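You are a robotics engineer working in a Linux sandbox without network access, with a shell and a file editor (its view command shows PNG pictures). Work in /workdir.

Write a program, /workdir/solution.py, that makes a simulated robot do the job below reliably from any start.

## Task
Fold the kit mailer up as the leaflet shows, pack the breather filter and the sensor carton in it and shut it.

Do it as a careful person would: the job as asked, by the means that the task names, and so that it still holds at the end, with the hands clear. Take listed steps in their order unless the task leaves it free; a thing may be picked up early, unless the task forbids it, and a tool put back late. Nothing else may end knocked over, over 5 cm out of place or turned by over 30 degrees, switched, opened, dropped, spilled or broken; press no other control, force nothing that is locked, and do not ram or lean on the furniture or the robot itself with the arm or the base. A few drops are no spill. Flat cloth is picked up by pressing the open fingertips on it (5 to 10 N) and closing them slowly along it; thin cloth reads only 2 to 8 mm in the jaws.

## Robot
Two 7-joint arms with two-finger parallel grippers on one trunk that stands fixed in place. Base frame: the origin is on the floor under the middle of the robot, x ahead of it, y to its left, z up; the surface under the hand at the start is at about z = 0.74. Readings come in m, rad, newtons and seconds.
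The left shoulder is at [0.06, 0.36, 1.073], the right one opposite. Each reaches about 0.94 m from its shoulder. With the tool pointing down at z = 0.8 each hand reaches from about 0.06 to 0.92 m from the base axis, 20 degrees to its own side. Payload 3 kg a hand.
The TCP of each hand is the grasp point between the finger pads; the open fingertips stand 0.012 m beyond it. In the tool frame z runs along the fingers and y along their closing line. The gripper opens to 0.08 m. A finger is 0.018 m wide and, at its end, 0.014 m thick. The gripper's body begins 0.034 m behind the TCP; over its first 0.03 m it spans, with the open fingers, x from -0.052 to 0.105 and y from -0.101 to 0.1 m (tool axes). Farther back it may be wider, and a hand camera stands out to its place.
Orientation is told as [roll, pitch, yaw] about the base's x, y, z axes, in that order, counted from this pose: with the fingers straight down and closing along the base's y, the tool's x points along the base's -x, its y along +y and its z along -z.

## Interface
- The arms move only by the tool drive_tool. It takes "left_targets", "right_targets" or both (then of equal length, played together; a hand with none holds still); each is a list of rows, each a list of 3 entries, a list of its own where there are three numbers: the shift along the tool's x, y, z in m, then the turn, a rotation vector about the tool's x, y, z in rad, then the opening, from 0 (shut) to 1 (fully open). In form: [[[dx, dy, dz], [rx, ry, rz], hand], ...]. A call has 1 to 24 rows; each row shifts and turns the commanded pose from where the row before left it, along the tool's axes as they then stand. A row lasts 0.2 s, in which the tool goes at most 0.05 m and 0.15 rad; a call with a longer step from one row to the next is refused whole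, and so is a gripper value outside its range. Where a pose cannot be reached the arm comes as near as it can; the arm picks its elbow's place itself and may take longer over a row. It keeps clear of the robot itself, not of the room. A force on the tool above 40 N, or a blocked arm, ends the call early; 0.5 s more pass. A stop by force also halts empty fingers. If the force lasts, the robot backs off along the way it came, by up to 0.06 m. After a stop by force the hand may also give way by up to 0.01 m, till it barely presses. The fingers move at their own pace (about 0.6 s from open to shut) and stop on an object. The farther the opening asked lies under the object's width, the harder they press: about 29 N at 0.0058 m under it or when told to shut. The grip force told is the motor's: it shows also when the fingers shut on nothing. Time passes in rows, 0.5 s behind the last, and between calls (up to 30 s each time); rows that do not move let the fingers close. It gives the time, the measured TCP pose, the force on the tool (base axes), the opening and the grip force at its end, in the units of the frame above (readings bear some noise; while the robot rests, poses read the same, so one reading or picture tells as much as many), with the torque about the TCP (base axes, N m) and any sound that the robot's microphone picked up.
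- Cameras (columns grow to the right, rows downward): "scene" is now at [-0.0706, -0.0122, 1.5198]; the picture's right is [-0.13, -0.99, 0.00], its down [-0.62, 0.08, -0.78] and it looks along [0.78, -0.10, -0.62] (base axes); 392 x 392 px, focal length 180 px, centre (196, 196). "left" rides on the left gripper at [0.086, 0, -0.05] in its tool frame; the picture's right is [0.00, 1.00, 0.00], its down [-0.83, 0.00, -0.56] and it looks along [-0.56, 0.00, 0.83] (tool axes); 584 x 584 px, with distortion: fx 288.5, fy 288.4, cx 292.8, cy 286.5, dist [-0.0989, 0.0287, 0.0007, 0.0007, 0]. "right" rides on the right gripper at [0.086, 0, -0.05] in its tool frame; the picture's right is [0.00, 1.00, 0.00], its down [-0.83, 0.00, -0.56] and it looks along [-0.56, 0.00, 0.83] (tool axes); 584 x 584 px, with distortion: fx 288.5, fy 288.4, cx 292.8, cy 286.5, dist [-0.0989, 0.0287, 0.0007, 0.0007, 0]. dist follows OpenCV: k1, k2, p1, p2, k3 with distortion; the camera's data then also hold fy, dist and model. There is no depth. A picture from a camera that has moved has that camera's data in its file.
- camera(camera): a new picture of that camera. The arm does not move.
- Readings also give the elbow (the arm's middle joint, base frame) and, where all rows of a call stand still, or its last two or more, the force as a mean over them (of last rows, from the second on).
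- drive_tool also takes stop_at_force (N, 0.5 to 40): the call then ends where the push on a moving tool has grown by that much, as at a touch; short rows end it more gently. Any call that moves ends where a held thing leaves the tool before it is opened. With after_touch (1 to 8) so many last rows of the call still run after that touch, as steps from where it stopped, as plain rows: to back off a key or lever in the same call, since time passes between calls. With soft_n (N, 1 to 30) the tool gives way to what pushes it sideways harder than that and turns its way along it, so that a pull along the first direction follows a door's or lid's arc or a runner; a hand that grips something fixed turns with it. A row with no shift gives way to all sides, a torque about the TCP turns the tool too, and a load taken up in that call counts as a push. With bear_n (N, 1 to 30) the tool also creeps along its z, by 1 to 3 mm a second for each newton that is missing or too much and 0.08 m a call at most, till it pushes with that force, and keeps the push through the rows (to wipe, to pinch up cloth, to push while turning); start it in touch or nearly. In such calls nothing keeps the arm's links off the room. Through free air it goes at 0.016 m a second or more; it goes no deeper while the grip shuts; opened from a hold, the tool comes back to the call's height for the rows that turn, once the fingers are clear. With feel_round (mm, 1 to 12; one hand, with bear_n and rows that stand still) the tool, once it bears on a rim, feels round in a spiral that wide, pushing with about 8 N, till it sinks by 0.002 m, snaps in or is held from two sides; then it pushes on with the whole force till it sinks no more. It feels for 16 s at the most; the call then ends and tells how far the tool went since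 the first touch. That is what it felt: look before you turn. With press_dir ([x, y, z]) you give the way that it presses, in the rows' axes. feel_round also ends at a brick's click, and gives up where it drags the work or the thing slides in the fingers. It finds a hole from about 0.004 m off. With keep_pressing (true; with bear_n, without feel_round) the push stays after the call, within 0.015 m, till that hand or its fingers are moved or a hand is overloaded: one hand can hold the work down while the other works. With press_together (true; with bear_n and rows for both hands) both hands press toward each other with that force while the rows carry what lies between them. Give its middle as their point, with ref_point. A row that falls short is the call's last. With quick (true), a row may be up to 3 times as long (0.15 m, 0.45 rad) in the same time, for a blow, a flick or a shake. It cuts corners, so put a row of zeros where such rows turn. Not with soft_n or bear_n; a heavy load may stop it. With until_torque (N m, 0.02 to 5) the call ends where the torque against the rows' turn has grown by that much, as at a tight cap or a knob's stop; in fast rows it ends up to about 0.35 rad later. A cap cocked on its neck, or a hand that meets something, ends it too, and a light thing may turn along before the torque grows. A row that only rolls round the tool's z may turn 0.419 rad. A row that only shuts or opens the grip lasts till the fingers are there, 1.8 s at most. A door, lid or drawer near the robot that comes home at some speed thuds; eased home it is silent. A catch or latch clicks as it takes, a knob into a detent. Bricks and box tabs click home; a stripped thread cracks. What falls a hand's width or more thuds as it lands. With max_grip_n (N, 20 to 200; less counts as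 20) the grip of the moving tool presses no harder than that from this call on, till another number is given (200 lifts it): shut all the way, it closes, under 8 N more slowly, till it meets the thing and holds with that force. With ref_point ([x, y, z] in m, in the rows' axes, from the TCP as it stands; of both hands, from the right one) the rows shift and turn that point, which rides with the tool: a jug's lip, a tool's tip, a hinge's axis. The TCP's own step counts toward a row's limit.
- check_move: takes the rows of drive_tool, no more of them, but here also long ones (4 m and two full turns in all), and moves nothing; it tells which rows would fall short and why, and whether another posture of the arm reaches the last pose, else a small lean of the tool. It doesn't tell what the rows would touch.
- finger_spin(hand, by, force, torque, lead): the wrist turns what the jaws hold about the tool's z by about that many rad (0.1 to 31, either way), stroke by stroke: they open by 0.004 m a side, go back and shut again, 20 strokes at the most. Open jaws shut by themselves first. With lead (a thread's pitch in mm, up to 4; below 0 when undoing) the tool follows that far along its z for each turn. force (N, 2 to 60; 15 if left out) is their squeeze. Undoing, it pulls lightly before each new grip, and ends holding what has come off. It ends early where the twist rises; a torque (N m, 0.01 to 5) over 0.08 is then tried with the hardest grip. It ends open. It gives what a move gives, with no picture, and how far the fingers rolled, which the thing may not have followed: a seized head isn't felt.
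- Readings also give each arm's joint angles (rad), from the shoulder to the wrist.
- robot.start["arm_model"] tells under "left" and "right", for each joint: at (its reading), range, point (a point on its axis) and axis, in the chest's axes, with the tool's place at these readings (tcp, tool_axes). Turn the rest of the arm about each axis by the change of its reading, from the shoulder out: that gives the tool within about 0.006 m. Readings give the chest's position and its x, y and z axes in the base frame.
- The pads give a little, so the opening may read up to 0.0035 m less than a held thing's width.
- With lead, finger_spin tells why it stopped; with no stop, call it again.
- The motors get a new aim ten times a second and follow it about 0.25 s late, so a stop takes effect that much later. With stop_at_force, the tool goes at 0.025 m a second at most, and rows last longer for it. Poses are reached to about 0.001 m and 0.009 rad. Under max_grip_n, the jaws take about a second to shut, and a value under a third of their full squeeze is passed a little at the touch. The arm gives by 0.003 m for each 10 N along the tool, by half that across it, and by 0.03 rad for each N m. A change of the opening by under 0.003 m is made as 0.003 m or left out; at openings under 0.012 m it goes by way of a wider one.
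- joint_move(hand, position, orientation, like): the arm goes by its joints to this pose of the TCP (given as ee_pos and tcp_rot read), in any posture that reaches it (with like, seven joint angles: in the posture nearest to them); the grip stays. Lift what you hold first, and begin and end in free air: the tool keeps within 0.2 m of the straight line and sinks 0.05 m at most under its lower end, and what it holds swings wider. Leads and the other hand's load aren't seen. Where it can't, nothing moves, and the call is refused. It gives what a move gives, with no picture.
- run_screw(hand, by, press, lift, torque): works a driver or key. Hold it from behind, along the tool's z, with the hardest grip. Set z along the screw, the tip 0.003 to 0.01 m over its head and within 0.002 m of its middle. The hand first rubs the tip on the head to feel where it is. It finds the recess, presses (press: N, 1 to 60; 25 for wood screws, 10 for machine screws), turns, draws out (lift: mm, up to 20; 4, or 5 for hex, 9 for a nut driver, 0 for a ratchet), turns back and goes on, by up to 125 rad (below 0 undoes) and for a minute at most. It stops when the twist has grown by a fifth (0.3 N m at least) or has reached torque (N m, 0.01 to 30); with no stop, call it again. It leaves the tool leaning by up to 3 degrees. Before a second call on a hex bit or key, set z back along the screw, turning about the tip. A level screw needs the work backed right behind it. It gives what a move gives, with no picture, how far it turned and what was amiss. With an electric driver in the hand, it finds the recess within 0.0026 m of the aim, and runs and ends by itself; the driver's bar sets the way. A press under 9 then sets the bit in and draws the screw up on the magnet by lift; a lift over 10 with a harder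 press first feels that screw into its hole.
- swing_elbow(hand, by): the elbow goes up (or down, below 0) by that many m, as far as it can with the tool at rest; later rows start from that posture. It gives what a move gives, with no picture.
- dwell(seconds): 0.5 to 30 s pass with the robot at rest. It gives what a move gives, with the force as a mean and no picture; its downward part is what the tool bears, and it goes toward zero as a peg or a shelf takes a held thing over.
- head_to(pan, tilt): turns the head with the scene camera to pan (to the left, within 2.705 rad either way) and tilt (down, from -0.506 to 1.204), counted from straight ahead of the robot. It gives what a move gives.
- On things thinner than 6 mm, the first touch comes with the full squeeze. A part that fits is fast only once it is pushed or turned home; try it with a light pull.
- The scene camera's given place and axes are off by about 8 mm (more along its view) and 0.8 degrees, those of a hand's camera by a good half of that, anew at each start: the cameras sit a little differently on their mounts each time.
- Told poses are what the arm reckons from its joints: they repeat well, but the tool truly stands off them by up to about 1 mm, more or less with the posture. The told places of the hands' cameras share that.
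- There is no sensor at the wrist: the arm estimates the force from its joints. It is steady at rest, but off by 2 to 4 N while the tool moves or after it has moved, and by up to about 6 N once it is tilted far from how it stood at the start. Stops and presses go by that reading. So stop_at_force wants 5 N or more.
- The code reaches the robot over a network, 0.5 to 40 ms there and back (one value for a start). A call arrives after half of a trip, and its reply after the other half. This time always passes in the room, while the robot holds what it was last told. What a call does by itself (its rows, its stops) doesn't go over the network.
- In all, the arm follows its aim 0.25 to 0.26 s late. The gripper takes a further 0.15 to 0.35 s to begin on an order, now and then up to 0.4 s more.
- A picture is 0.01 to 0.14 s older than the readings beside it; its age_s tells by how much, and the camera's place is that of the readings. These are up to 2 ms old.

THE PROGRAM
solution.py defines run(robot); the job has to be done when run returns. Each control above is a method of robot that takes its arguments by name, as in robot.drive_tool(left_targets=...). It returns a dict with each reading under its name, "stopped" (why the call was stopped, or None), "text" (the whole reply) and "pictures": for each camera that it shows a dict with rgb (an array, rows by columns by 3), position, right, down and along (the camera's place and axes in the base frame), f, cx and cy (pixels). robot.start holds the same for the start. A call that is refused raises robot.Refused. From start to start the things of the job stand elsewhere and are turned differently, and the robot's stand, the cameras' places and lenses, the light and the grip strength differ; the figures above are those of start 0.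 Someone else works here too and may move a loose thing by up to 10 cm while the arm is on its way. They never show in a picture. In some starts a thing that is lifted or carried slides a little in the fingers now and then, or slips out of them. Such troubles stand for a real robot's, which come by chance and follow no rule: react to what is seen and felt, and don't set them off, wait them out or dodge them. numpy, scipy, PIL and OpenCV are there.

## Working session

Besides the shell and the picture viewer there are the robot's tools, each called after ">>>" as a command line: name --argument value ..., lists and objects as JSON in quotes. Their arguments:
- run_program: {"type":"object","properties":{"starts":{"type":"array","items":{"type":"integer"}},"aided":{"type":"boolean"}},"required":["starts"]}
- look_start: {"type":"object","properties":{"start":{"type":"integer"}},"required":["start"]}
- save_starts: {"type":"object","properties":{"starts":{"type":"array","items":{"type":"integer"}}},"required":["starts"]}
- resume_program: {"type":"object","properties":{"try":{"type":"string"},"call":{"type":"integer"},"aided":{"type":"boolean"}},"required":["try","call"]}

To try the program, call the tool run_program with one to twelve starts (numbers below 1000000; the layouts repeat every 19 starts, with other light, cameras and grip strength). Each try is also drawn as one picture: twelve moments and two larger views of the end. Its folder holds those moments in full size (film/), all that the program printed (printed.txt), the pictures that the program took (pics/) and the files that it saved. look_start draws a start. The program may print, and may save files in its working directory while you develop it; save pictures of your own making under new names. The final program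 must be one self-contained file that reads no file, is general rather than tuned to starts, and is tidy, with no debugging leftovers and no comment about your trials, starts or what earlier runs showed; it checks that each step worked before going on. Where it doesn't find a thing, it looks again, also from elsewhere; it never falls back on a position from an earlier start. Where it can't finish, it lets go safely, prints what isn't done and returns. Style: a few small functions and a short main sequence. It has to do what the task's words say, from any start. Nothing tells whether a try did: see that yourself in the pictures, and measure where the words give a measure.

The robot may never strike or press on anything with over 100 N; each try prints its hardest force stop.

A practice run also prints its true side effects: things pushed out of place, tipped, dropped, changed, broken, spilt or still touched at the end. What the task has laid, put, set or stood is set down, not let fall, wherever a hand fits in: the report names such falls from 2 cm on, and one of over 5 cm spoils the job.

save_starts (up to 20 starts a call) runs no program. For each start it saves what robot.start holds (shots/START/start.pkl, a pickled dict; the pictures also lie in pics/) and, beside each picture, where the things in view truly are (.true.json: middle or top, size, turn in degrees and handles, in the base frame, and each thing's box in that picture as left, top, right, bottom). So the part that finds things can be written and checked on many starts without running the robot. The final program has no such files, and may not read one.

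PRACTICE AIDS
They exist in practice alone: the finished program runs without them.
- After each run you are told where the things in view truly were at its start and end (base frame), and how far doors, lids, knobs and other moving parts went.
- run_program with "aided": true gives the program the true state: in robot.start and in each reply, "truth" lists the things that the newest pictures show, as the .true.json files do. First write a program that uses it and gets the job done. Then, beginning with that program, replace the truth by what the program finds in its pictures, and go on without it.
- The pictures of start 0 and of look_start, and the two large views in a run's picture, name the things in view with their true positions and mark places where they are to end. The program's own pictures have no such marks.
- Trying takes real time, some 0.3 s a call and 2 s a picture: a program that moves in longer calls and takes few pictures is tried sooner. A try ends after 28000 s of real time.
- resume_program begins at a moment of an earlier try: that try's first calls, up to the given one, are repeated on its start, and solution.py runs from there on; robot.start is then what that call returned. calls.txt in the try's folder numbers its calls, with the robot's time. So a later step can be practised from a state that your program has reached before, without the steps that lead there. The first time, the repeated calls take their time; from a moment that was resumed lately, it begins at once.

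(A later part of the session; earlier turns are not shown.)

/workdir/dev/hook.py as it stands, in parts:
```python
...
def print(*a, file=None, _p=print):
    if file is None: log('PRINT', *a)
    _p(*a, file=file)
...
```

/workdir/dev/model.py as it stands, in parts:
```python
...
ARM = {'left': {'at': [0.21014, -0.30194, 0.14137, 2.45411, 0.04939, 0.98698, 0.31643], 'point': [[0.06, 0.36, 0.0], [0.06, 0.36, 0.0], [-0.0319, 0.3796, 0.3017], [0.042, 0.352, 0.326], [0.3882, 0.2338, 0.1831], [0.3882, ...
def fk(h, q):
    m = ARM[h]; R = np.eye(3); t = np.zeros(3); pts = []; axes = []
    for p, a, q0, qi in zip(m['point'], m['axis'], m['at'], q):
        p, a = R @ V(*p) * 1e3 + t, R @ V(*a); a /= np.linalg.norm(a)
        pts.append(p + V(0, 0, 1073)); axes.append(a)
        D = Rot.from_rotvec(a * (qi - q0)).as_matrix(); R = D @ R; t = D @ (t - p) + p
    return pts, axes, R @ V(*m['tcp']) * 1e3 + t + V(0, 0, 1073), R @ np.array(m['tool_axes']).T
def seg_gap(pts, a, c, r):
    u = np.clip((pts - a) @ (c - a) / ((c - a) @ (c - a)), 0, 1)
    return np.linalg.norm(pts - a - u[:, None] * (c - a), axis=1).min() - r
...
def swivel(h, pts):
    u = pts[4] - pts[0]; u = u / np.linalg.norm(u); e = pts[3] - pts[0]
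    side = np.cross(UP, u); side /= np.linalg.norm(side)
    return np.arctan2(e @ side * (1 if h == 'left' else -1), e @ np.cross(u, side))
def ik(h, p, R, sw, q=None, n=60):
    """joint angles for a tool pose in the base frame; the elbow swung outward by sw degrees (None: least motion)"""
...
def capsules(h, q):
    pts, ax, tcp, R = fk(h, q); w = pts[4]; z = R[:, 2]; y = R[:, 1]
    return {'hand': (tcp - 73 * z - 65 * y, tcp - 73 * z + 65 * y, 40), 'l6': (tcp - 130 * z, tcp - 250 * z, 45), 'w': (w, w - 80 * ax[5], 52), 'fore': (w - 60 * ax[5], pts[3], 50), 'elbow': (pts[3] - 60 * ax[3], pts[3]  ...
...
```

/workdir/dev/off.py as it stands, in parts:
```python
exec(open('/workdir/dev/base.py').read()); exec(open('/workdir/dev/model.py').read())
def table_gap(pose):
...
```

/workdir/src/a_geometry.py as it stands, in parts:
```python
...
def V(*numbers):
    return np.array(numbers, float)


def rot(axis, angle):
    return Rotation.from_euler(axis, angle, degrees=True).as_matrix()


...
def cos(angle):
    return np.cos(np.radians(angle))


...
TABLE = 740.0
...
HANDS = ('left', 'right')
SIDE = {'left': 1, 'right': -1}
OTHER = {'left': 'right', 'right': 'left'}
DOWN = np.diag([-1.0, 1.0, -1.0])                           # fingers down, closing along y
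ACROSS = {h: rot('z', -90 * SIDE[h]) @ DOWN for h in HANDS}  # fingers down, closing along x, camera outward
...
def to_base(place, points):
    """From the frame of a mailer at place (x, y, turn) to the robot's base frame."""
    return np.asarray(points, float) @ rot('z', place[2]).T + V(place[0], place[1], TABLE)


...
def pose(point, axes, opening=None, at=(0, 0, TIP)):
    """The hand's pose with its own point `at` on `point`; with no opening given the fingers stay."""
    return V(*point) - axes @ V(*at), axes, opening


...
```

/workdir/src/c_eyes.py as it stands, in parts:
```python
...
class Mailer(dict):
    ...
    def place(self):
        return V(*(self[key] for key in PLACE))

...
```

View /workdir/start0/pics/000_scene.png

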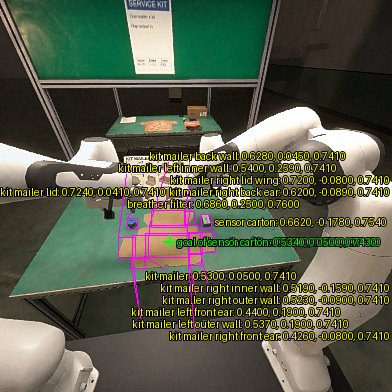

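```bash
cd /workdir && grep -l "edge_lift\|catch(" dev/e*.py; for f in dev/e7.py dev/e8.py dev/e9.py dev/e10.py dev/e11.py dev/e12.py; do echo "--- $f"; cat $f; done; ls runs | tr '\n' ' '
```

```text
dev/e10.py
dev/e11.py
dev/e12.py
dev/e4.py
dev/e5.py
dev/e8.py
--- dev/e7.py
def main(b):
    b.frame(450.3, 28.5, 11.8)
    b.path(step=15, right=[b.shift('right', (-10, -10, 10)), b.shift('right', (-55, -70, 20)), b.shift('right', (-70, -90, 90))])
    b.sync('right')
    b.path(right=P((-28, -30, 100), DOWN, 80))
    hold(b, 'right', -28, -30, DOWN, 80, 22); b.snap('scene')
    y = 31
    def go(tag, *pts):
        b.path(step=15, left=[chain(*p, y) for p in pts]); b.show(tag)
    go('45', *[(a, a, 90 - a / 4) for a in range(5, 46, 5)])
    go('88', *[(a, a, 90 - a / 4) for a in range(48, 89, 5)])
    b.path(step=2, left=b.shift('left', (0, 0, -4))); b.show('pressed')
    lift_off(b, 'right', 80); b.show('holder off')
    b.path(right=P((-60, -170, 120), DOWN, 0)); b.snap('scene'); b.locate()
    fold_ear(b, 'right', False)
    b.path(right=P((0, -230, 130), R0, 0))
    fold_ear(b, 'right', True)
    b.snap('scene', 'right')
--- dev/e8.py
def main(b):
    b.snap('scene'); b.locate()
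    RH = Ry(38) @ DOWN
    b.path(right=P((15, -50, 150), RH, 80), left=P((-150, 120, 150), L0, 0))
    hold(b, 'right', 25, -5, RH, 80, 28, side=(3, 0)); b.snap('scene')
    hinge = edge_lift(b, 'left', L0, (-66.4, 45), (-1, 0), 63, 56, 12)
    catch(b, 'left', L0, hinge + V(0, 10), (-1, 0), 63)
    b.path(step=15, right=[b.shift('right', (5, 0, 12)), b.shift('right', (60, -10, 40))])
    b.snap('scene'); b.locate()
    hold(b, 'right', 110, -20, RH, 80, 25); b.snap('scene')
    b.grip('left', 30)
    pad = lambda a, g=30: P(arc((-66.4, 55), (-1, 0), 48, a) + 1.5 * V(-sind(a), 0, -cosd(a)), L0, g, (0, -g / 2, 12))
    for top, t in ((90, 1), (120, 0.5), (120, 20), (140, 5), (150, 5), (160, 5)):
        b.path(step=6, left=[pad(a) for a in range(90, top + 1, 5)]); b.show('over', ['left'])
        b.wait(t); b.show(f'  {t}', ['left'])
        b.path(step=10, left=[pad(a, 60) for a in range(top, 49, -10)]); b.show('  rest', [])
--- dev/e9.py
def main(b):
    b.frame(517, -18, 12.2); b.snap('scene')
    h = 'left'
    for tag, R, g, tip in (('outer', L0, 0, None), ('pad', Ry(-4) @ L0, 50, None), ('side', Rz(-180) @ DOWN, 0, (-9, 0, 12))):
        s = np.sign(R[:, 1] @ V(-1, 0, 0))
        if tag == 'outer': tip = (0, -14 * s, 12)
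        if tag == 'pad': tip = (0, 25 * s, 12)
        if tag == 'side': tip = (9 * np.sign(R[0, 0]), 0, 12)
        at = lambda x, z: P((x, 60, z), R, g, tip)
        b.path(left=[at(-140, 60), at(-140, 15), at(-140, 5)])
        b.path(step=0.7, left=at(-140, -2))
        z = b.where(h, tip)[2] + 0.5
        b.path(step=3, left=at(-140, z)); b.path(step=3, left=at(-134, z))
        f0 = b.force(h); x = -132
        while x < -115:
            x += 1; b.path(left=at(x, z))
            if (f0 - b.force(h))[0] > 5.5: break
        log(tag, x, z, (b.force(h) - f0).round(1))
        for k in range(1, 9):
            dz = 2 * k
            b.path(step=1, left=at(x + 63 - np.sqrt(63 ** 2 - (dz * .8) ** 2), z + dz))
            log('   ', dz, b.where(h, tip).round(1), (b.force(h) - f0).round(1), b.things()['kit mailer front wall']['now'] if 'kit mailer front wall' in b.things() else None)
        b.path(left=at(-150, 50))
--- dev/e10.py
def main(b):
    b.snap('scene'); b.locate()
    RH = Ry(38) @ DOWN
    b.path(right=P((35, -50, 120), RH, 80), left=P((-150, 120, 150), L0, 0))
    hold(b, 'right', 25, -5, RH, 80, 26, side=(3, 0)); b.snap('scene')
    edge_lift(b, 'left', L0, (-66.4, 45), (-1, 0), 63, 56, 10)
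    catch(b, 'left', L0, (-65.4, 55), (-1, 0), 63)
    b.path(step=15, right=[b.shift('right', (5, 0, 14)), b.shift('right', (50, -40, 50))]); b.path(right=P((100, -250, 150), RH, 80))
    b.snap('scene'); b.locate()
    grip = b.cmd('left')
    b.path(left=b.shift('left', (0, 0, 4)))
    b.frame(450, 55, 0)
    b.path(step=20, turn=0.06, left=(grip[0] + V(0, 0, 4), grip[1], 0))
    b.path(left=grip); b.snap('scene'); b.show('carried')
    hold(b, 'right', 110, -20, RH, 80, 25); b.snap('scene')
    overfold_front(b, 'left', 55)
    lift_off(b, 'right', 30)
    RS = Rx(15) @ R0
    b.path(left=P((100, 200, 180), DOWN, 0), right=P((20, -190, 120), RS, 80)); b.snap('scene'); b.locate()
    hold(b, 'right', 0, -192, RS, 80, 25); b.snap('scene')
    RL = Ry(-10) @ DOWN
    b.path(left=P((300, -30, 100), RL, 0))
    edge_lift(b, 'left', RL, (66.4, -60), (1, 0), 249.1, 45, 4.5)
    b.snap('scene')
    raise_back(b, 'left', -60)
    b.snap('scene')
--- dev/e11.py
def main(b):
    RH = Ry(38) @ DOWN
    b.frame(533.4, 50.2, -2.9)
    grip = b.cmd('left')
    b.path(left=b.shift('left', (0, 0, 4)))
    b.frame(450, 55, 0)
    b.path(step=20, turn=0.06, left=(grip[0] + V(0, 0, 4), grip[1], 0))
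    b.path(step=0.8, left=grip); b.snap('scene'); b.show('carried')
    hold(b, 'right', 110, -20, RH, 80, 25); b.snap('scene')
    overfold_front(b, 'left', 55)
    lift_off(b, 'right', 30)
    RS = Rx(15) @ R0
    b.path(left=P((100, 200, 180), DOWN, 0), right=P((20, -190, 120), RS, 80)); b.snap('scene'); b.locate()
    hold(b, 'right', 0, -192, RS, 80, 25); b.snap('scene')
    RL = Ry(-10) @ DOWN
    b.path(left=P((300, -30, 100), RL, 0))
    edge_lift(b, 'left', RL, (66.4, -60), (1, 0), 249.1, 45, 4.5)
    b.snap('scene')
    raise_back(b, 'left', -60)
    b.snap('scene')
--- dev/e12.py
def main(b):
    b.frame(448, 54, -0.5)
    RL = Ry(-4) @ L0
    b.path(left=P((300, -30, 100), RL, 0))
    for k in range(2):
        edge_lift(b, 'left', RL, (66.4, -50), (1, 0), 249.1, 55, 7)
        if b.things()['kit mailer back wall']['now'] > 5: break
    b.snap('scene')
    raise_back(b, 'left', -50)
    b.path(left=P((100, 250, 270), DOWN, 0)); b.path(left=P((-80, 250, 150), DOWN, 0))
    lift_off(b, 'right', 110); b.sync('right'); b.snap('scene'); b.locate()
    pinch_front(b, 'right', -70); b.snap('scene')
    fold_ear(b, 'left', False)
    b.path(left=P((-20, 240, 130), L0, 0))
    fold_ear(b, 'left', True)
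    b.path(left=P((-20, 240, 130), DOWN, 0)); b.snap('scene'); b.show('free')
002_start0 003_start0 004_start0 005_start0 006_start0 007_start0 008_start0 009_start0 010_start0 011_start0 012_start0 013_start0 014_start0 015_start0 016_start0 017_start0 018_start0 019_start0 020_start0 021_start0 022_start0 023_start0 024_start0 025_start0 026_start0 027_start0 028_start0 029_start11 029_start15 029_start16 030_start15 031_start0 032_start0 033_start0 034_start0 035_start0 036_start0 037_start0 038_start0 039_start0 040_start0 041_start0 042_start0 043_start0 044_start0 045_start0 046_start0 047_start0 048_start0 049_start0 050_start0 051_start0 052_start0 053_start0 054_start0 055_start0 056_start0 057_start0 058_start0 059_start0 060_start0 061_start0 062_start0 064_start10 064_start13 064_start21 064_start7 065_start0 066_start0 067_start0 068_start0 
```

```bash
cd /workdir && cat dev/model.py; cat runs/065*/log.txt | cut -c1-200
```

```text
def mirrored(poly): return poly + [(x, -y) for x, y in poly[::-1]]
def blank():
    """name: parent, a point of the crease, the way the panel leads from it, outline; as the blank lies flat"""
    T = {'floor': (None, (0, 0), (1, 0), mirrored([(-66.4, 108.2), (66.4, 108.2)])),
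         'fw': ('floor', (-66.4, 0), (-1, 0), mirrored([(-66.4, 105), (-129.4, 105)])),
         'bw': ('floor', (66.4, 0), (1, 0), mirrored([(66.4, 105), (129.4, 105)])),
         'lid': ('bw', (129.4, 0), (1, 0), mirrored([(129.4, 97), (259, 97)])),
         'tf': ('lid', (259, 0), (1, 0), mirrored([(259, 92), (296, 92), (310, 86), (315.5, 72)]))}
    for n, s in (('l', 1), ('r', -1)):
        def add(name, parent, y, poly): T[n + name] = (parent, (0, s * y), (0, s), [(a, s * c) for a, c in poly])
        for name, parent, k in (('fe', 'fw', -1), ('be', 'bw', 1)):
            add(name, parent, 105, [(k * a, c) for a, c in ((68, 105), (68, 166), (111, 166), (125, 140), (127, 105))])
        add('ow', 'floor', 108.2, [(-66, 108.2), (-66, 171.2), (66, 171.2), (66, 108.2)])
        add('wt', n + 'ow', 171.2, [(-66, 171.2), (-62, 178.2), (62, 178.2), (66, 171.2)])
        add('iw', n + 'wt', 178.2, [(-62, 178.2), (-59.5, 238), (59.5, 238), (62, 178.2)])
        add('lw', 'lid', 97, [(131, 97), (137, 115), (155, 135), (185, 150), (233, 150), (250, 97)])
    return T
BLANK = blank()

def placed(name, pts, A):
    """where points of a panel, given as the blank lies flat, are when the creases stand at angles A"""
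    pts = np.array(pts, float)
    if pts.shape[-1] == 2: pts = np.concatenate([pts, np.full(pts.shape[:-1] + (1,), 1.5)], -1)
    while name != 'floor':
        parent, at, out, _ = BLANK[name]
        at = V(*at, 1.5)
        pts = (pts - at) @ Rot.from_rotvec(np.cross(V(*out, 0), UP) * np.radians(A.get(name, 0))).as_matrix().T + at
        name = parent
    return pts

def _samples(poly):
    c = np.array(poly, np.float32); lo, hi = c.min(0), c.max(0)
    pts = [(x, y) for x in np.arange(lo[0], hi[0], 8) for y in np.arange(lo[1], hi[1], 8) if cv2.pointPolygonTest(c, (float(x), float(y)), False) >= 0]
    for a, d in zip(c, np.roll(c, -1, 0)): pts += list(np.linspace(a, d, 2 + int(np.linalg.norm(d - a) / 4)))
    return np.array(pts)
SAMPLES = {n: _samples(v[3]) for n, v in BLANK.items()}
PARTS = ['body', 'link', 'cam', 'bracket', 'pad-', 'finger-', 'pad+', 'finger+']
def card_gaps(pose, A, parts=range(8), cloud=None):
    p, R, g = pose; out = {}
    cloud = cloud or {n: placed(n, v, A) for n, v in SAMPLES.items()}
    B = hand_boxes(g)
    for n, pts in cloud.items():
        q = (pts - p) @ R
        for i in parts:
            c, e = B[i]
            d = np.abs(q - c) - e
            if i == 1: d = np.c_[np.hypot(q[:, 0], q[:, 1]) - 42, d[:, 2]]
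            out[PARTS[i], n] = (np.linalg.norm(np.maximum(d, 0), axis=1) + np.minimum(d.max(1), 0)).min() - 1.5
    return out

ARM = {'left': {'at': [0.21014, -0.30194, 0.14137, 2.45411, 0.04939, 0.98698, 0.31643], 'point': [[0.06, 0.36, 0.0], [0.06, 0.36, 0.0], [-0.0319, 0.3796, 0.3017], [0.042, 0.352, 0.326], [0.3882, 0.2338, 0.1831], [0.3882, 0.2338, 0.1831], [0.4718, 0.2064, 0.0761]], 'axis': [[0.0, 0.0, -1.0], [0.2086, 0.978, 0.0], [0.2908, -0.062, -0.9548], [0.3381, 0.9402, 0.0419], [-0.7927, 0.2605, 0.5511], [0.3127, 0.9499, 0.0008], [-0.0004, -0.0007, 1.0]], 'tcp': [0.4719, 0.2064, -0.0239], 'tool_axes': [[-1.0, 0.0016, -0.0004], [0.0016, 1.0, 0.0007], [0.0004, 0.0007, -1.0]], 'range': [[-2.86234, 2.86234], [-1.72788, 1.72788], [-2.86234, 2.86234], [0.10472, 3.03687], [-2.86234, 2.86234], [-0.57596, 3.12414], [-3.64774, 2.07694]]}, 'right': {'at': [0.24504, 0.22777, 0.08482, 1.97414, -0.02356, 0.94056, 0.34174], 'point': [[0.06, -0.36, 0.0], [0.06, -0.36, 0.0], [0.1292, -0.3427, 0.3078], [0.2052, -0.3165, 0.2893], [0.544, -0.1981, 0.1296], [0.544, -0.1981, 0.1296], [0.6269, -0.1686, 0.0226]], 'axis': [[0.0, 0.0, 1.0], [-0.2426, 0.9701, 0.0], [0.2191, 0.0548, 0.9742], [-0.3217, 0.9466, 0.0191], [0.7613, 0.2706, -0.5893], [-0.3349, 0.9423, 0.0001], [0.0001, 0.0001, -1.0]], 'tcp': [0.6269, -0.1686, -0.0774], 'tool_axes': [[-1.0, 0.0002, -0.0001], [0.0002, 1.0, 0.0001], [0.0001, 0.0001, -1.0]], 'range': [[-2.86234, 2.86234], [-1.72788, 1.72788], [-2.86234, 2.86234], [0.10472, 3.03687], [-2.86234, 2.86234], [-0.57596, 3.12414], [-3.64774, 2.07694]]}}
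def fk(h, q):
    m = ARM[h]; R = np.eye(3); t = np.zeros(3); pts = []; axes = []
    for p, a, q0, qi in zip(m['point'], m['axis'], m['at'], q):
        p, a = R @ V(*p) * 1e3 + t, R @ V(*a); a /= np.linalg.norm(a)
        pts.append(p + V(0, 0, 1073)); axes.append(a)
        D = Rot.from_rotvec(a * (qi - q0)).as_matrix(); R = D @ R; t = D @ (t - p) + p
    return pts, axes, R @ V(*m['tcp']) * 1e3 + t + V(0, 0, 1073), R @ np.array(m['tool_axes']).T
def seg_gap(pts, a, c, r):
    u = np.clip((pts - a) @ (c - a) / ((c - a) @ (c - a)), 0, 1)
    return np.linalg.norm(pts - a - u[:, None] * (c - a), axis=1).min() - r
def arm_gaps(b, h):
    pts, ax, tcp, R = fk(h, b.last[h + '_joint angles']); w = pts[4]; z = R[:, 2]
    caps = {'l6': (tcp - 180 * z, tcp - 250 * z, 45), 'w-': (w, w - 80 * ax[5], 52), 'fore': (w, pts[3], 45)}
    q = b.last[h + '_joint angles']; u = (w - pts[0]) / np.linalg.norm(w - pts[0]); e = pts[3] - pts[0]; side = np.cross(UP, u); side /= np.linalg.norm(side)
    out = [f'sw{np.degrees(np.arctan2(e @ side * SIDE[h], e @ np.cross(u, side))):.0f} q{q[4]:.1f},{q[5]:.1f},{q[6]:.1f}']
    for k, (a, c, r) in caps.items():
        d, n = min((seg_gap(placed(n, SAMPLES[n], b.angles()) @ b.B.T + b.o, a, c, r), n) for n in SAMPLES)
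        if d < 25: out.append(f'{h[0]}.{k}/{n}={d:.0f}')
    return ' '.join(out)

def swivel(h, pts):
    u = pts[4] - pts[0]; u = u / np.linalg.norm(u); e = pts[3] - pts[0]
    side = np.cross(UP, u); side /= np.linalg.norm(side)
    return np.arctan2(e @ side * (1 if h == 'left' else -1), e @ np.cross(u, side))
def ik(h, p, R, sw, q=None, n=60):
    """joint angles for a tool pose in the base frame; the elbow swung outward by sw degrees (None: least motion)"""
    s = 1 if h == 'left' else -1
    q = V(0.1 * s, 0.5, -0.4 * s, 2.1, 0.3 * s, 0.9, 0) if q is None else np.array(q, float)
    for _ in range(n):
        pts, ax, tcp, T = fk(h, q)
        e = np.r_[(p - tcp) / 300, Rot.from_matrix(R @ T.T).as_rotvec()]
        J = np.array([np.r_[np.cross(a, tcp - c) / 300, a] for c, a in zip(pts, ax)]).T
        if sw is not None:
            s0 = swivel(h, pts)
            J = np.vstack([J, [(swivel(h, fk(h, q + 1e-4 * d)[0]) - s0) / 1e-4 for d in np.eye(7)]]); e = np.r_[e, np.radians(sw) - s0]
        if np.abs(e).max() < 1e-3: break
        dq = J.T @ np.linalg.solve(J @ J.T + 1e-3 * np.eye(len(e)), e)
        q = q + dq / max(1, np.abs(dq).max() / 0.4)
    return q, np.abs(e).max()
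def capsules(h, q):
    pts, ax, tcp, R = fk(h, q); w = pts[4]; z = R[:, 2]; y = R[:, 1]
    return {'hand': (tcp - 73 * z - 65 * y, tcp - 73 * z + 65 * y, 40), 'l6': (tcp - 130 * z, tcp - 250 * z, 45), 'w': (w, w - 80 * ax[5], 52), 'fore': (w - 60 * ax[5], pts[3], 50), 'elbow': (pts[3] - 60 * ax[3], pts[3] + 60 * ax[3], 65)}
def arms_gap(ql, qr):
    A, B = capsules('left', ql), capsules('right', qr)
    return min((round(seg_gap(np.linspace(a[0], a[1], 12), c[0], c[1], a[2] + c[2])), i, j) for i, a in A.items() for j, c in B.items())
== 0 find the blank call 0 t=0
  1 home:257 @[529.7  50.1  -2.9] l[520. 400. 248.] F[ 0. -2.  0.]
  12 items carton [ 656.2 -162.8  180.    45. ] err[-5.8 15.2] 0 z14 filter [676.5 250.5   0.   48. ] err[-9.5  0.5] 17 z20
  12 items carton [ 656.2 -174.8  180.    45. ] err[-5.8  3.2] 0 z14 filter [673.9 235.9   0.   48. ] err[-12.1 -14.1] 17 z20
  12 items carton [ 663. -153.  180.   45.] err[ 1. 25.] 0 z14 filter [686.8 251.6   0.   48. ] err[0.8 1.6] 17 z20
  12 items carton [ 661.5 -178.5  180.    45. ] err[-0.5 -0.5] 0 z14 filter [679.7 229.8   0.   48. ] err[ -6.3 -20.2] 17 z20
== 1 stand the carton aside call 12 t=22 edge 355 err [1.  0.3 0. ]
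  14 items carton [ 663.8 -175.5  180.    45. ] err[1.8 2.5] 0 z14 filter [687.8 228.8   0.   48. ] err[  1.8 -21.2] 17 z20
  16 items carton [ 658.5 -175.5  180.    45. ] err[-3.5  2.5] 0 z14
== 2 stand the filter aside call 23 t=45
  25 items filter [687.8 250.5   0.   48. ] err[1.8 0.5] 17 z20
  27 items filter [682.3 247.6   0.   48. ] err[-3.7 -2.4] 17 z20
== 3 lay the blank square call 34 t=65
  38 LOOK [530.9  50.   -2.9] err [1.2 0.  0. ] n=714 1s
  46 slide_blank:647 @[465.2  72.4  -2.1] l[432.  79.   3.] F[ 4. -2. 11.]
  51 LOOK [465.4  72.6  -2.4] err [ 0.7 -0.1 -0.1] n=581 1s
  59 slide_blank:647 @[446.6  76.4  -1.3] l[433.  79.   3.] F[ 2. -1.  9.]
  64 LOOK [447.1  76.3  -1.4] err [ 0.8 -0.  -0.1] n=579 1s
  72 slide_blank:647 @[437.6  77.8  -0.8] l[433.  79.   3.] F[ 4. -2. 12.]
  77 LOOK [437.8  78.   -0.9] err [ 0.8 -0.   0.2] n=571 1s
  85 slide_blank:647 @[433.2  78.8  -0.5] l[433.  79.   3.] F[ 4.  0. 13.]
  90 LOOK [434.   78.9  -0.6] err [ 1.  -0.1 -0.1] n=561 1s
== 4 raise the front wall call 90 t=142
  91 raise_front:676 l[-99. 111. 251.] F[ 1. -0. -1.] r[ 37. -49. 119.] F[ 1. -1. -0.]
  92 press_on:625 r[27. -4. 27.] F[-0. -0. -0.]
  93 press_on:626 r[27. -4. 12.] F[0. 1. 1.]
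  94 press_on:628 r[27. -4.  9.] F[-2. -1.  7.]
  95 press_on:630 r[27. -4.  8.] F[-1. -0. 15.]
  96 press_on:630 r[27. -4.  8.] F[-2. -2. 25.]
  97 press_on:630 r[27. -4.  8.] F[ 3.  1. 26.]
  98 ! scoop_front:661 left hand out of reach, approached as far as the arm can: row 2 (row 2: the arm would meet the other arm; short by 0.005 m and 0.017 rad)
  98 scoop_front:661 l[-106.   85.  191.] F[ 0. -0. -0.]
PRINT raise the front wall: a hand did not get to its place
  98 WITHDRAW
```

```bash
cd /workdir && for r in 029_start11 029_start15 029_start16 030_start15 031_start0 032_start0 033_start0 034_start0; do echo "== $r"; (cat runs/$r/log.txt 2>/dev/null || cat runs/$r/printed.txt) | cut -c1-170 | head -42; done
```

```text
== 029_start11
located [530.4  99.1] -22.0
7/11s hold  | [1. 0. 1.] 0 t0 | r [25.1 -3.8  8. ] F[ 3.  2. 25.]
19/24s   in -12  | [ 5. -0.  1.] -1 t0 | l [-136.4   45.7    0.5] F[-14.   2.   4.]
20/25s a8 rr-12.0 fr11.7 ft1.9 fw=5 | [ 5. -0.  1.] -1 t0 | l [-136.3   45.8    5.6] F[-13.   4.  -0.]
22/28s a24 rr-13.7 fr13.5 ft6.8 fw=16 | [ 6. -1.  1.] -1 t0 | l [-132.1   46.1   17.4] F[-16.   5.  -1.]
24/30s a40 rr-12.8 fr12.8 ft8.6 fw=30 | [ 6. -1.  1.] -1 t0 | l [-126.1   46.    31.6] F[-17.   2.   2.]
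26/33s a56 rr-11.4 fr18.9 ft6.7 fw=46 | [ 6. -1.  1.] -1 t0 | l [-115.2   45.6   45.1] F[-17.   2.  12.]
28/37s free fw=21 | [ 6. -1.  1.] -1 t0 | l [-149.9   45.5   58.5] F[-0. -0.  1.]
31/41s up fw=31 | [ 6. -1.  1.] -1 t0 | l [-88.3  54.8  27.4] F[-5. -1. -0.]
32/43s up fw=59 | [ 6. -1.  1.] -2 t0 | l [-71.5  54.3  48.5] F[-11.   1.  10.]
33/44s up fw=88 | [ 6. -1.  1.] -2 t0 | l [-57.1  55.   43.8] F[-3. -0.  2.]
35/46s pinched fw=89 | [ 6. -1.  1.] -1 t0 | l [-59.9  54.8  43.7] F[-0.  1.  1.] | r [29.3 -5.8  8.1] F[ 7. -3. 27.]
0.003 26.0
located [536.4  96. ] -23.0
42/55s hold fw=89 | [0. 1. 2.] -0 t0 | r [110.1 -19.    8.1] F[ 2.  1. 23.]
45/57s over bw=3 fw=86 | [0. 1. 5.] -0 t3 | l [-54.6  54.7  49.5] F[-5. -1.  1.]
46/59s   1 bw=3 fw=86 | [0. 1. 5.] -0 t3 | l [-54.6  54.7  49.5] F[-5. -1.  0.]
47/61s   rest bw=2 fw=56 | [0. 1. 3.] -0 t2
48/63s over bw=4 fw=119 | [0. 1. 7.] -0 t4 | l [-31.3  55.   42.8] F[-7. -0.  3.]
49/64s   0.5 bw=4 fw=119 | [0. 1. 7.] -0 t4 | l [-31.3  55.   42.8] F[-7. -0.  2.]
50/67s   rest fw=65 | [0. 1. 2.] -0 t0
51/69s over bw=3 fw=119 | [0. 1. 5.] -0 t3 | l [-30.2  55.1  42.7] F[-4. -1.  2.]
52/90s   20 bw=3 fw=119 | [0. 1. 5.] -0 t3 | l [-30.2  55.1  42.7] F[-4. -1.  2.]
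53/92s   rest fw=66 | [0. 1. 2.] -0 t0
54/96s over fw=136 lfe=-2 | [1. 2. 1.] -0 t0 | l [-18.1  54.9  33.7] F[-8.  1.  5.]
55/101s   5 fw=137 lfe=-4 | [1. 2. 1.] -0 t0 | l [-17.8  54.9  33.3] F[-6.  1.  4.]
56/104s   rest fw=80 | [1. 2. 2.] -0 t0
57/108s over fw=141 lfe=-6 | [1. 2. 1.] -0 t0 | l [-13.4  54.9  30.8] F[-15.   1.  16.]
58/113s   5 fw=146 lfe=-21 | [1. 2. 1.] -0 t0 | l [-12.   54.9  28.3] F[-9.  0.  8.]
59/116s   rest fw=86 lfe=-7 | [2. 2. 2.] -0 t0
60/121s over fw=148 lfe=-22 | [2. 2. 1.] -0 t0 | l [-9.9 54.8 26.6] F[-16.   0.  23.]
61/126s   5 fw=154 lfe=-51 | [2. 2. 1.] -0 t0 | l [-8.  54.8 22.1] F[-7. -0. 10.]
62/130s   rest fw=91 lfe=-23 | [3. 1. 2.] -0 t0
== 029_start15
located [517. -18.] 12.2
7/10s hold  | [-0.  0.  1.] -0 t0 | r [25.6 -4.5  8.2] F[ 5. -0. 22.]
17/20s   in -8  | [-0.  0.  1.] -0 t0 | l [-141.3   45.5    2.2] F[-12.  -2.   1.]
18/22s a8 rr-8.0 fr10.7 ft4.9 fw=5 | [-0.  0.  1.] -0 t0 | l [-141.    45.7    7.6] F[-11.  -3.  -4.]
20/24s a24 rr-10.5 fr11.9 ft8.5 fw=17 | [ 2. -0.  1.] -0 t0 | l [-134.8   47.    20.7] F[-14.   2.  -3.]
21/26s a32 rr-11.1 fr0.4 ft0.6 fw=4 | [ 2. -0.  1.] -0 t0 | l [-125.5   45.4   29.7] F[-0. -1. -0.]
23/29s free fw=4 | [ 2. -0.  1.] -0 t0 | l [-165.    45.9   44.7] F[ 2. -1. -0.]
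26/33s up fw=4 | [ 2. -0.  1.] -0 t0 | l [-92.1  55.9  28.6] F[-0. -1.  1.]
27/35s up fw=4 | [ 2. -0.  1.] -0 t0 | l [-73.6  55.6  46. ] F[ 1. -1. -0.]
28/37s up fw=4 | [ 2. -0.  1.] -0 t0 | l [-62.   55.4  43.8] F[-1. -2.  1.]
30/38s pinched fw=4 | [ 2. -0.  1.] -0 t0 | l [-65.   55.2  44.2] F[ 1. -1.  1.] | r [25.8 -4.7  8.4] F[ 4. -2. 22.]
0.0 17.0
== 029_start16
located [555.7  70. ] 9.3
   ! right hand out of reach, approached as far as the arm can: row 3 (row 3: the arm is stretched; short by 0.007 m and 0.0 rad)
3/4s OFF right 49  | [ 0. -0.  1.] -0 t0 | l [-150.2  120.4  149.9] F[1. 1. 0.] | r [23.1 -8.5 75.6] F[-1. -1. -0.]
== 030_start15
outer -126 1.0 [-6.9  2.7  0.2]
    2 [-128.    60.9    1.4] [-6.5  1.8 -2. ] 0.7
    4 [-127.8   60.7    3. ] [-5.6  2.  -2.1] 2.2
    6 [-128.    60.7    5.9] [-3.6  1.4 -3.1] 4.9
    8 [-127.5   60.7    7.5] [-3.6  1.6 -3.9] 6.2
    10 [-127.4   60.7    9.8] [-3.1  2.  -4.1] 8.2
    12 [-127.2   60.8   11.8] [-3.7  0.9 -4.2] 10.0
    14 [-127.    60.7   13. ] [-4.5  0.1 -4.7] 11.1
    16 [-126.3   60.8   15.3] [-5.6  1.7 -4.3] 12.7
pad -126 1.949874880618836 [-7.1  0.8  0.1]
    2 [-127.4   60.7    3.7] [-6.8  0.7 -0.9] 1.4
    4 [-125.3   60.4    6.9] [2.7 1.2 1.6] 1.1
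    6 [-125.6   60.3    8.3] [3.1 0.6 0.8] 1.1
    8 [-124.7   60.2   10.9] [2.7 1.1 0.1] 1.1
    10 [-125.3   60.2   13.3] [1.4 1.2 0.5] 1.1
    12 [-124.7   60.2   14.9] [0.8 0.9 0.3] 1.1
    14 [-124.3   60.4   17.3] [ 0.7 -0.9 -0.5] 1.1
    16 [-124.7   60.4   19.8] [ 1.8 -0.6 -1. ] 1.1
side -126 1.145173811879772 [-7.3 -1.7 -0.7]
    2 [-128.2   60.4    3.8] [-6.8 -1.9 -2.3] 2.0
    4 [-128.3   60.5    5.6] [-6.3 -1.8 -3.8] 3.7
    6 [-124.8   60.9    9.1] [ 0.3 -1.2 -2.2] 0.7
    8 [-125.5   60.6   10.7] [ 1.  -0.8 -2.8] 0.7
    10 [-124.6   60.6   13.1] [ 0.   0.2 -3.2] 0.7
    12 [-125.3   60.8   14.9] [-0.1  0.3 -2.7] 0.7
    14 [-124.6   60.4   17.2] [-0.3  0.6 -2.7] 0.7
    16 [-124.2   60.4   19.6] [-0.2  1.  -2.9] 0.7
== 031_start0
located [529.7  50.1] -2.9
7/10s hold  | [0. 1. 1.] -0 t0 | r [36.5 -4.1  6.7] F[ 1.  0. 23.]
11/16s in  | [2. 0. 1.] -0 t0 | l [-140.2   45.7    0.6] F[-14.   1.   7.]
12/18s z0.1 f10.0 d-9.5  | [3. 0. 1.] -0 t0 | l [-139.    46.2    2. ] F[-10.   1.  -0.]
13/20s up fw=18 | [3. 0. 2.] -0 t0 | l [-135.3   46.7   20.2] F[-11.   1.  -2.]
14/22s up fw=58 | [3. 0. 1.] -0 t0 | l [-109.5   46.2   54. ] F[-10.   2.   7.]
15/23s free fw=25 | [3. 0. 1.] -0 t0 | l [-149.9   45.6   61.6] F[-1.  1. -1.]
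   ! left hand out of reach, approached as far as the arm can: row 2 (row 2: the arm would meet the other arm; short by 0.004 m and 0.0 rad)
16/24s OFF left 61 fw=25 | [3. 0. 1.] -0 t0 | l [-114.9   54.8   70. ] F[-0. -1. -0.] | r [38.2 -4.9  6.6] F[ 5.  1. 24.]
== 032_start0
located [529.7  50.1] -2.9
7/10s hold  | [ 0. -0.  1.] -0 t0 | r [26.4 -4.5  8.4] F[ 1. -1. 26.]
11/16s in  | [ 0. -0.  1.] -0 t0 | l [-142.    45.6    0.5] F[-20.   2.   8.]
12/18s z-0.1 f11.0 d-8.8  | [2. 0. 1.] -0 t0 | l [-139.5   46.     2. ] F[-11.  -1.  -1.]
13/19s up fw=18 | [2. 0. 1.] -0 t0 | l [-135.8   46.5   20. ] F[-12.   1.  -1.]
14/22s up fw=58 | [2. 0. 1.] -0 t0 | l [-110.4   46.1   53.4] F[-11.   2.   9.]
15/23s free fw=25 | [2. 0. 1.] -0 t0 | l [-151.    44.9   62.1] F[ 0.  1. -0.]
18/27s up fw=28 | [2. 0. 1.] -0 t0 | l [-94.   54.6  28.1] F[-4. -1. -1.]
19/29s up fw=60 | [2. 0. 1.] -0 t0 | l [-76.4  54.7  46.3] F[-7. -1.  2.]
20/31s up fw=87 | [2. 0. 1.] -0 t0 | l [-62.5  54.7  47. ] F[-4. -0.  6.]
22/33s pinched fw=88 | [2. 0. 1.] -0 t0 | l [-64.8  54.6  47.1] F[-1. -0.  6.] | r [28.2 -4.9  8.4] F[ 6.  1. 25.]
0.0027 29.1
located [533.4  50.2] -2.9
   ! stopped in row 1 (left hand): the force on the tool passed its limit at 40 N (the readings are from after the stop); the commanded pose is now the measured one
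28/39s STOP fw=88 | [-1.  1.  2.] 0 t0 | l [-69.2  55.7  47.8] F[ 0. -1.  0.] | r [ 167.7 -260.1  150.4] F[2. 0. 1.]
== 033_start0
4/40s carried fw=89 | [-1.  0.  1.] 0 t0 | l [-69.   54.6  47.1] F[-1.  1.  7.] | r [ 167.6 -259.6  150.3] F[2. 1. 0.]
9/47s hold fw=89 | [-1.  0.  1.] 0 t0 | r [111.  -20.    8.2] F[-2. -2. 26.]
12/52s over fw=141 lfe=-7 | [0. 1. 1.] 0 t0 | l [-15.9  54.9  30.3] F[-15.   3.  18.] | r [111.7 -19.9   8.2] F[ 0. -2. 25.]
14/55s over fw=147 lfe=-23 | [0. 1. 1.] 0 t0 | l [-13.1  54.9  26.5] F[-13.   2.  21.] | r [111.7 -19.9   8.3] F[ 0. -2. 24.]
15/59s over fw=152 lfe=-41 | [0. 1. 1.] 0 t0 | l [-11.7  55.   23.7] F[-9. -0. 13.] | r [111.7 -19.9   8.3] F[-0. -2. 25.]
17/63s free fw=88 lfe=-17 | [0. 1. 2.] 0 t0 | l [-62.5  55.5 126.2] F[ 0. -0.  0.] | r [111.7 -19.9   8.3] F[ 1.  0. 24.]
located [449.1  54.6] -0.5
25/74s hold fw=88 rfe=-17 | [-0. -1.  2.] 0 t0 | r [   0.8 -192.7    5.1] F[-1. -0. 28.]
30/82s in fw=88 rfe=-17 | [-1. -1.  2.] 0 t0 | l [323.7 -56.7   2.2] F[10.  1.  5.]
31/83s z0.3 f10.6 d-1.8 fw=88 rfe=-17 | [-2. -1.  2.] 0 t0 | l [323.1 -56.    2.1] F[10.  2.  1.]
32/85s up fw=88 rfe=-17 | [-2. -1.  2.] 0 t0 | l [312.7 -58.6  62.4] F[-1. -1. -1.]
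33/88s up fw=88 rfe=-17 | [-2. -1.  2.] 0 t0 | l [249.6 -58.6 172.8] F[ 1. -0. -1.]
34/89s free fw=88 rfe=-17 | [-2. -1.  2.] 0 t0 | l [349.5 -58.6 181.8] F[1. 1. 0.]
   ! left hand out of reach, approached as far as the arm can: row 3 (row 3: the arm is stretched; short by 0.04 m and 0.0 rad)
37/96s OFF left 36 fw=88 rfe=-17 | [-2. -1.  2.] 0 t0 | l [327.2 -57.6  69.9] F[ 0.  0. -0.] | r [   0.4 -192.9    5.1] F[-1. -0. 28.]
== 034_start0
4/84s in fw=88 rfe=-17 | [-1.  1.  2.] 0 t0 | l [324.4 -57.8   2.9] F[7. 1. 0.]
5/85s z-0.0 fw=88 rfe=-17 | [-1.  1.  2.] 0 t0 | l [324.3 -57.8   7.1] F[7. 2. 0.]
6/86s up fw=88 rfe=-17 | [-1.  1.  2.] 0 t0 | l [311.7 -59.3  68.4] F[ 0.  1. -0.]
7/89s up fw=88 rfe=-17 | [-1.  1.  2.] 0 t0 | l [247.3 -59.9 177.3] F[ 1.  1. -0.]
8/90s free fw=88 rfe=-17 | [-1.  1.  2.] 0 t0 | l [346.  -59.4 188.1] F[1. 0. 0.]
11/93s up fw=88 rfe=-17 | [-1.  1.  2.] 0 t0 | l [266.7 -59.6 142.5] F[-0.  0. -0.] | r [   1.4 -191.8    5. ] F[-1. -1. 28.]
12/95s up fw=88 rfe=-17 | [-1.  1.  2.] 0 t0 | l [181.4 -60.1 208.3] F[-0. -1. -2.] | r [   1.4 -191.8    5. ] F[-1. -0. 26.]
13/96s up fw=88 rfe=-17 | [-1.  1.  2.] 0 t0 | l [ 76.4 -60.3 223.4] F[ 1. -2. -1.] | r [   1.4 -191.8    5. ] F[-1. -1. 28.]
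14/98s 120 fw=88 lfe=-17 rfe=-17 | [-1.  1.  2.] 0 t0 | l [-35.3 -61.2 190. ] F[ 0. -3.  0.] | r [   1.4 -191.8    5. ] F[-2. -0. 28.]
15/100s slid fw=88 lfe=-17 rfe=-17 | [-1.  1.  2.] 0 t0 | l [ 35.7 -61.   54.2] F[-1. -1. -2.] | r [   1.4 -191.8    5. ] F[-1. -0. 28.]
16/102s over fw=88 lfe=-17 rfe=-17 | [-1.  1.  2.] 0 t0 | l [ 26.5 -60.5  26.3] F[-0. -1. -1.] | r [   1.4 -191.8    5. ] F[-2. -0. 29.]
18/105s over fw=88 lfe=-17 rfe=-17 | [-1.  1.  2.] 0 t0 | l [ 24.6 -61.2  22.5] F[-0. -1. -1.] | r [   1.4 -191.8    5. ] F[-1. -1. 28.]
19/109s over fw=88 lfe=-17 rfe=-17 | [-1.  1.  2.] 0 t0 | l [ 24.8 -61.1  22.7] F[-1. -1. -1.] | r [   1.4 -191.8    5. ] F[-1. -1. 28.]
21/115s free fw=88 lfe=-17 rfe=-17 | [-1.  1.  2.] 0 t0 | l [203.6 -59.4 272.4] F[-1. -0. -1.] | r [   1.4 -191.8    5. ] F[-2. -1. 29.]
```

```bash
cd /workdir && cat > dev/kin.py <<'EOF'
import sys
src=open('/workdir/src/a_geometry.py').read()
exec(src)
Rot=Rotation
m=open('/workdir/dev/model.py').read()
exec(m[m.index('ARM = '):])
np.set_printoptions(suppress=True,precision=1,linewidth=200)
ELBOW_OUT=[-1.74, 0.85, 1.73, 2.41, -0.95, 1.15, -0.98]
LAY={0:(530,50,-3),1:(424,19,12),2:(422,-50,21),3:(417,-46,-7),4:(513,-64,32),5:(453,-42,-5),6:(438,148,-26),7:(393,14,-28),8:(444,-102,-33),9:(428,20,3),10:(532,44,181),11:(530,99,-22),12:(465,-19,-28),13:(535,51,30),14:(463,-70,5),15:(517,-18,12),16:(556,70,9),17:(470,-99,125),18:(498,97,36)}
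def homeq(h):
    return ik(h,V(520,400*SIDE[h],TABLE+260),ACROSS[h],None,ELBOW_OUT)[0]
def go(h,q,p,R,n=8):
    _,_,p0,R0=fk(h,q); rv=Rot.from_matrix(R0.T@R).as_rotvec()
    for f in np.arange(1,n+1)/n:
        q,e=ik(h,p0+f*(p-p0),R0@Rot.from_rotvec(rv*f).as_matrix(),None,q,n=12)
    return q,e
def lim(h,q):
    r=np.array(ARM[h]['range']); d=np.minimum(q-r[:,0],r[:,1]-q); return d.min(),d.argmin()
def caps(h,q):
    c=capsules(h,q); _,_,tcp,R=fk(h,q); c['cam']=(tcp+R@V(60,0,-68),tcp+R@V(90,0,-68),20); return c
def gap(qs):
    A,B=caps('left',qs['left']),caps('right',qs['right'])
    return min((round(seg_gap(np.linspace(a[0],a[1],12),c[0],c[1],a[2]+c[2])),i,j) for i,a in A.items() for j,c in B.items())
def inb(place,ps): return to_base(place,ps[0]),rot('z',place[2])@ps[1]
EOF
cat > /tmp/k1.py <<'EOF'
exec(open('/workdir/dev/kin.py').read())
H={h:homeq(h) for h in HANDS}
print({h:(q.round(2).tolist(), np.degrees(swivel(h,fk(h,q)[0]))) for h,q in H.items()})
def ev(place,lifter,phi,lean,hp,ly,llean=0):
    holder=OTHER[lifter]; s=SIDE[lifter]*(1 if cos(place[2])>0 else -1)
    RH=rot('z',-s*phi)@rot('y',lean)@DOWN; RL=rot('x',-s*llean)@rot('z',-90*s)@DOWN
    qh,e=go(holder,H[holder],*inb(place,pose((hp[0],s*hp[1],90),RH))); e1=e
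    qh,e=go(holder,qh,*inb(place,pose((hp[0],s*hp[1],8),RH)),2)
    ql=H[lifter]; G=[]; el=0
    for pt in ((-150,ly,80),(-112,ly,70),(-112,ly,2),(-66,ly,44)):
        ql,e2=go(lifter,ql,*inb(place,pose((pt[0],s*pt[1],pt[2]),RL)),5); el=max(el,e2)
        G.append(gap({holder:qh,lifter:ql}))
    g=min(G); w=fk(holder,qh)[0]; reach=np.linalg.norm(w[4]-w[0])
    return f'{lifter[0]}: gap {g[0]:4d} {g[1]:>4}/{g[2]:<4} reach {reach:.0f}{"!" if max(e,e1,el)>0.01 else " "} lim {lim(holder,qh)[0]:.2f}({lim(holder,qh)[1]}) {lim(lifter,ql)[0]:.2f}({lim(lifter,ql)[1]})'
import sys
for cfg in eval(sys.argv[1]):
    print(cfg)
    for k,pl in LAY.items(): print(f'{k:2d} {str(pl):16}',ev(V(*pl),'left',*cfg),'|',ev(V(*pl),'right',*cfg))
EOF
python3 /tmp/k1.py "[(0,38,(25,-5),55),(30,35,(25,-25),55)]"
```

```text
{'left': ([-1.77, 0.86, 1.81, 2.38, -0.9, 1.21, -1.0], np.float64(50.804306149780786)), 'right': ([-1.77, 0.86, 1.81, 2.38, -0.9, 1.21, -1.0], np.float64(50.79282862274232))}
(0, 38, (25, -5), 55)
 0 (530, 50, -3)    l: gap    0 hand/cam  reach 678  lim 0.46(1) 0.68(3) | r: gap    0  cam/hand reach 642  lim 0.57(1) 0.87(3)
 1 (424, 19, 12)    l: gap    0 hand/cam  reach 601  lim 0.65(1) 0.45(3) | r: gap    0  cam/hand reach 537  lim 0.76(1) 0.55(3)
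 2 (422, -50, 21)   l: gap    0 hand/cam  reach 572  lim 0.72(1) 0.63(3) | r: gap    0  cam/hand reach 549  lim 0.72(1) 0.44(3)
 3 (417, -46, -7)   l: gap    0 hand/cam  reach 529  lim 0.78(1) 0.59(3) | r: gap    1  cam/hand reach 603  lim 0.64(1) 0.38(3)
 4 (513, -64, 32)   l: gap    0 hand/cam  reach 645  lim 0.57(1) 0.90(3) | r: gap    0  cam/hand reach 605  lim 0.61(1) 0.69(3)
 5 (453, -42, -5)   l: gap    0 hand/cam  reach 565  lim 0.71(1) 0.66(3) | r: gap    0  cam/hand reach 625  lim 0.59(1) 0.48(3)
 6 (438, 148, -26)  l: gap    0 hand/cam  reach 606  lim 0.61(1) 0.37(3) | r: gap  -26    w/w    reach 541  lim 0.78(1) 0.96(3)
 7 (393, 14, -28)   l: gap    0 hand/cam  reach 490  lim 0.82(1) 0.45(3) | r: gap  -14    w/w    reach 577  lim 0.71(1) 0.49(3)
 8 (444, -102, -33) l: gap    0 hand/cam  reach 477  lim 0.85(1) 0.83(3) | r: gap  -19    w/w    reach 693  lim 0.42(1) 0.36(3)
 9 (428, 20, 3)     l: gap    0 hand/cam  reach 590  lim 0.67(1) 0.46(3) | r: gap    0  cam/hand reach 558  lim 0.73(1) 0.55(3)
10 (532, 44, 181)   l: gap    0 hand/cam  reach 495  lim 0.76(1) 0.75(1) | r: gap    0  cam/hand reach 445  lim 0.69(4) 0.69(1)
11 (530, 99, -22)   l: gap    0 hand/cam  reach 662  lim 0.49(1) 0.66(3) | r: gap   -4    w/w    reach 639  lim 0.59(1) 0.92(1)
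12 (465, -19, -28)  l: gap    0 hand/cam  reach 537  lim 0.75(1) 0.69(3) | r: gap   -9    w/w    reach 651  lim 0.55(1) 0.58(3)
13 (535, 51, 30)    l: gap    0 hand/cam  reach 719  lim 0.21(1) 0.69(3) | r: gap    0  cam/hand reach 584  lim 0.67(1) 0.77(1)
14 (463, -70, 5)    l: gap    0 hand/cam  reach 578  lim 0.70(1) 0.75(3) | r: gap    0  cam/hand reach 630  lim 0.58(1) 0.48(3)
15 (517, -18, 12)   l: gap    0 hand/cam  reach 657  lim 0.53(1) 0.77(3) | r: gap    0  cam/hand reach 634  lim 0.57(1) 0.72(3)
16 (556, 70, 9)     l: gap    5 hand/cam  reach 718! lim 0.19(1) 0.71(3) | r: gap    0  cam/hand reach 639  lim 0.57(1) 0.83(1)
17 (470, -99, 125)  l: gap  -86 fore/w    reach 468  lim 0.83(3) 0.55(1) | r: gap    0  cam/hand reach 495  lim 0.48(4) 0.55(3)
18 (498, 97, 36)    l: gap    1 hand/cam  reach 719! lim 0.23(1) 0.52(3) | r: gap    0  cam/hand reach 522  lim 0.78(1) 0.77(1)
(30, 35, (25, -25), 55)
 0 (530, 50, -3)    l: gap    6 hand/cam  reach 606  lim 0.63(1) 0.68(3) | r: gap    6  cam/hand reach 581  lim 0.69(1) 0.87(3)
 1 (424, 19, 12)    l: gap    6 hand/cam  reach 537  lim 0.76(1) 0.45(3) | r: gap    6  cam/hand reach 460  lim 0.81(3) 0.55(3)
 2 (422, -50, 21)   l: gap    6 hand/cam  reach 523  lim 0.80(1) 0.63(3) | r: gap    6  cam/hand reach 467  lim 0.75(6) 0.44(3)
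 3 (417, -46, -7)   l: gap    6 hand/cam  reach 456  lim 0.79(3) 0.59(3) | r: gap    6  cam/hand reach 533  lim 0.76(1) 0.38(3)
 4 (513, -64, 32)   l: gap    6 hand/cam  reach 616  lim 0.63(1) 0.90(3) | r: gap    6  cam/hand reach 522  lim 0.63(6) 0.69(3)
 5 (453, -42, -5)   l: gap    6 hand/cam  reach 495  lim 0.83(1) 0.66(3) | r: gap    6  cam/hand reach 556  lim 0.72(1) 0.48(3)
 6 (438, 148, -26)  l: gap    6 hand/cam  reach 523  lim 0.58(6) 0.37(3) | r: gap    6  cam/hand reach 510  lim 0.83(1) 0.96(3)
 7 (393, 14, -28)   l: gap    6 hand/cam  reach 409  lim 0.62(3) 0.45(3) | r: gap    6  cam/hand reach 529  lim 0.79(1) 0.49(3)
 8 (444, -102, -33) l: gap    6 hand/cam  reach 397  lim 0.59(3) 0.83(3) | r: gap    6  cam/hand reach 646  lim 0.55(1) 0.36(3)
 9 (428, 20, 3)     l: gap    6 hand/cam  reach 519  lim 0.79(1) 0.46(3) | r: gap    6  cam/hand reach 486  lim 0.84(1) 0.55(3)
10 (532, 44, 181)   l: gap    6 hand/cam  reach 481  lim 0.57(4) 0.75(1) | r: gap    6  cam/hand reach 438  lim 0.46(4) 0.69(1)
11 (530, 99, -22)   l: gap    6 hand/cam  reach 579  lim 0.67(1) 0.66(3) | r: gap    6  cam/hand reach 604  lim 0.66(1) 0.92(1)
12 (465, -19, -28)  l: gap    6 hand/cam  reach 455  lim 0.78(6) 0.69(3) | r: gap    6  cam/hand reach 606  lim 0.64(1) 0.58(3)
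13 (535, 51, 30)    l: gap    6 hand/cam  reach 684  lim 0.45(1) 0.69(3) | r: gap    6  cam/hand reach 502  lim 0.79(6) 0.77(1)
14 (463, -70, 5)    l: gap    6 hand/cam  reach 518  lim 0.80(1) 0.75(3) | r: gap    6  cam/hand reach 553  lim 0.72(1) 0.48(3)
15 (517, -18, 12)   l: gap    6 hand/cam  reach 602  lim 0.65(1) 0.77(3) | r: gap    6  cam/hand reach 557  lim 0.72(1) 0.72(3)
16 (556, 70, 9)     l: gap    6 hand/cam  reach 667  lim 0.49(1) 0.71(3) | r: gap    6  cam/hand reach 571  lim 0.70(1) 0.83(1)
17 (470, -99, 125)  l: gap  -66    w/w    reach 402  lim 0.60(3) 0.55(1) | r: gap    7  cam/hand reach 506  lim 0.35(1) 0.55(3)
18 (498, 97, 36)    l: gap    6 hand/cam  reach 690  lim 0.42(1) 0.52(3) | r: gap    6  cam/hand reach 441  lim 0.74(3) 0.77(1)
```

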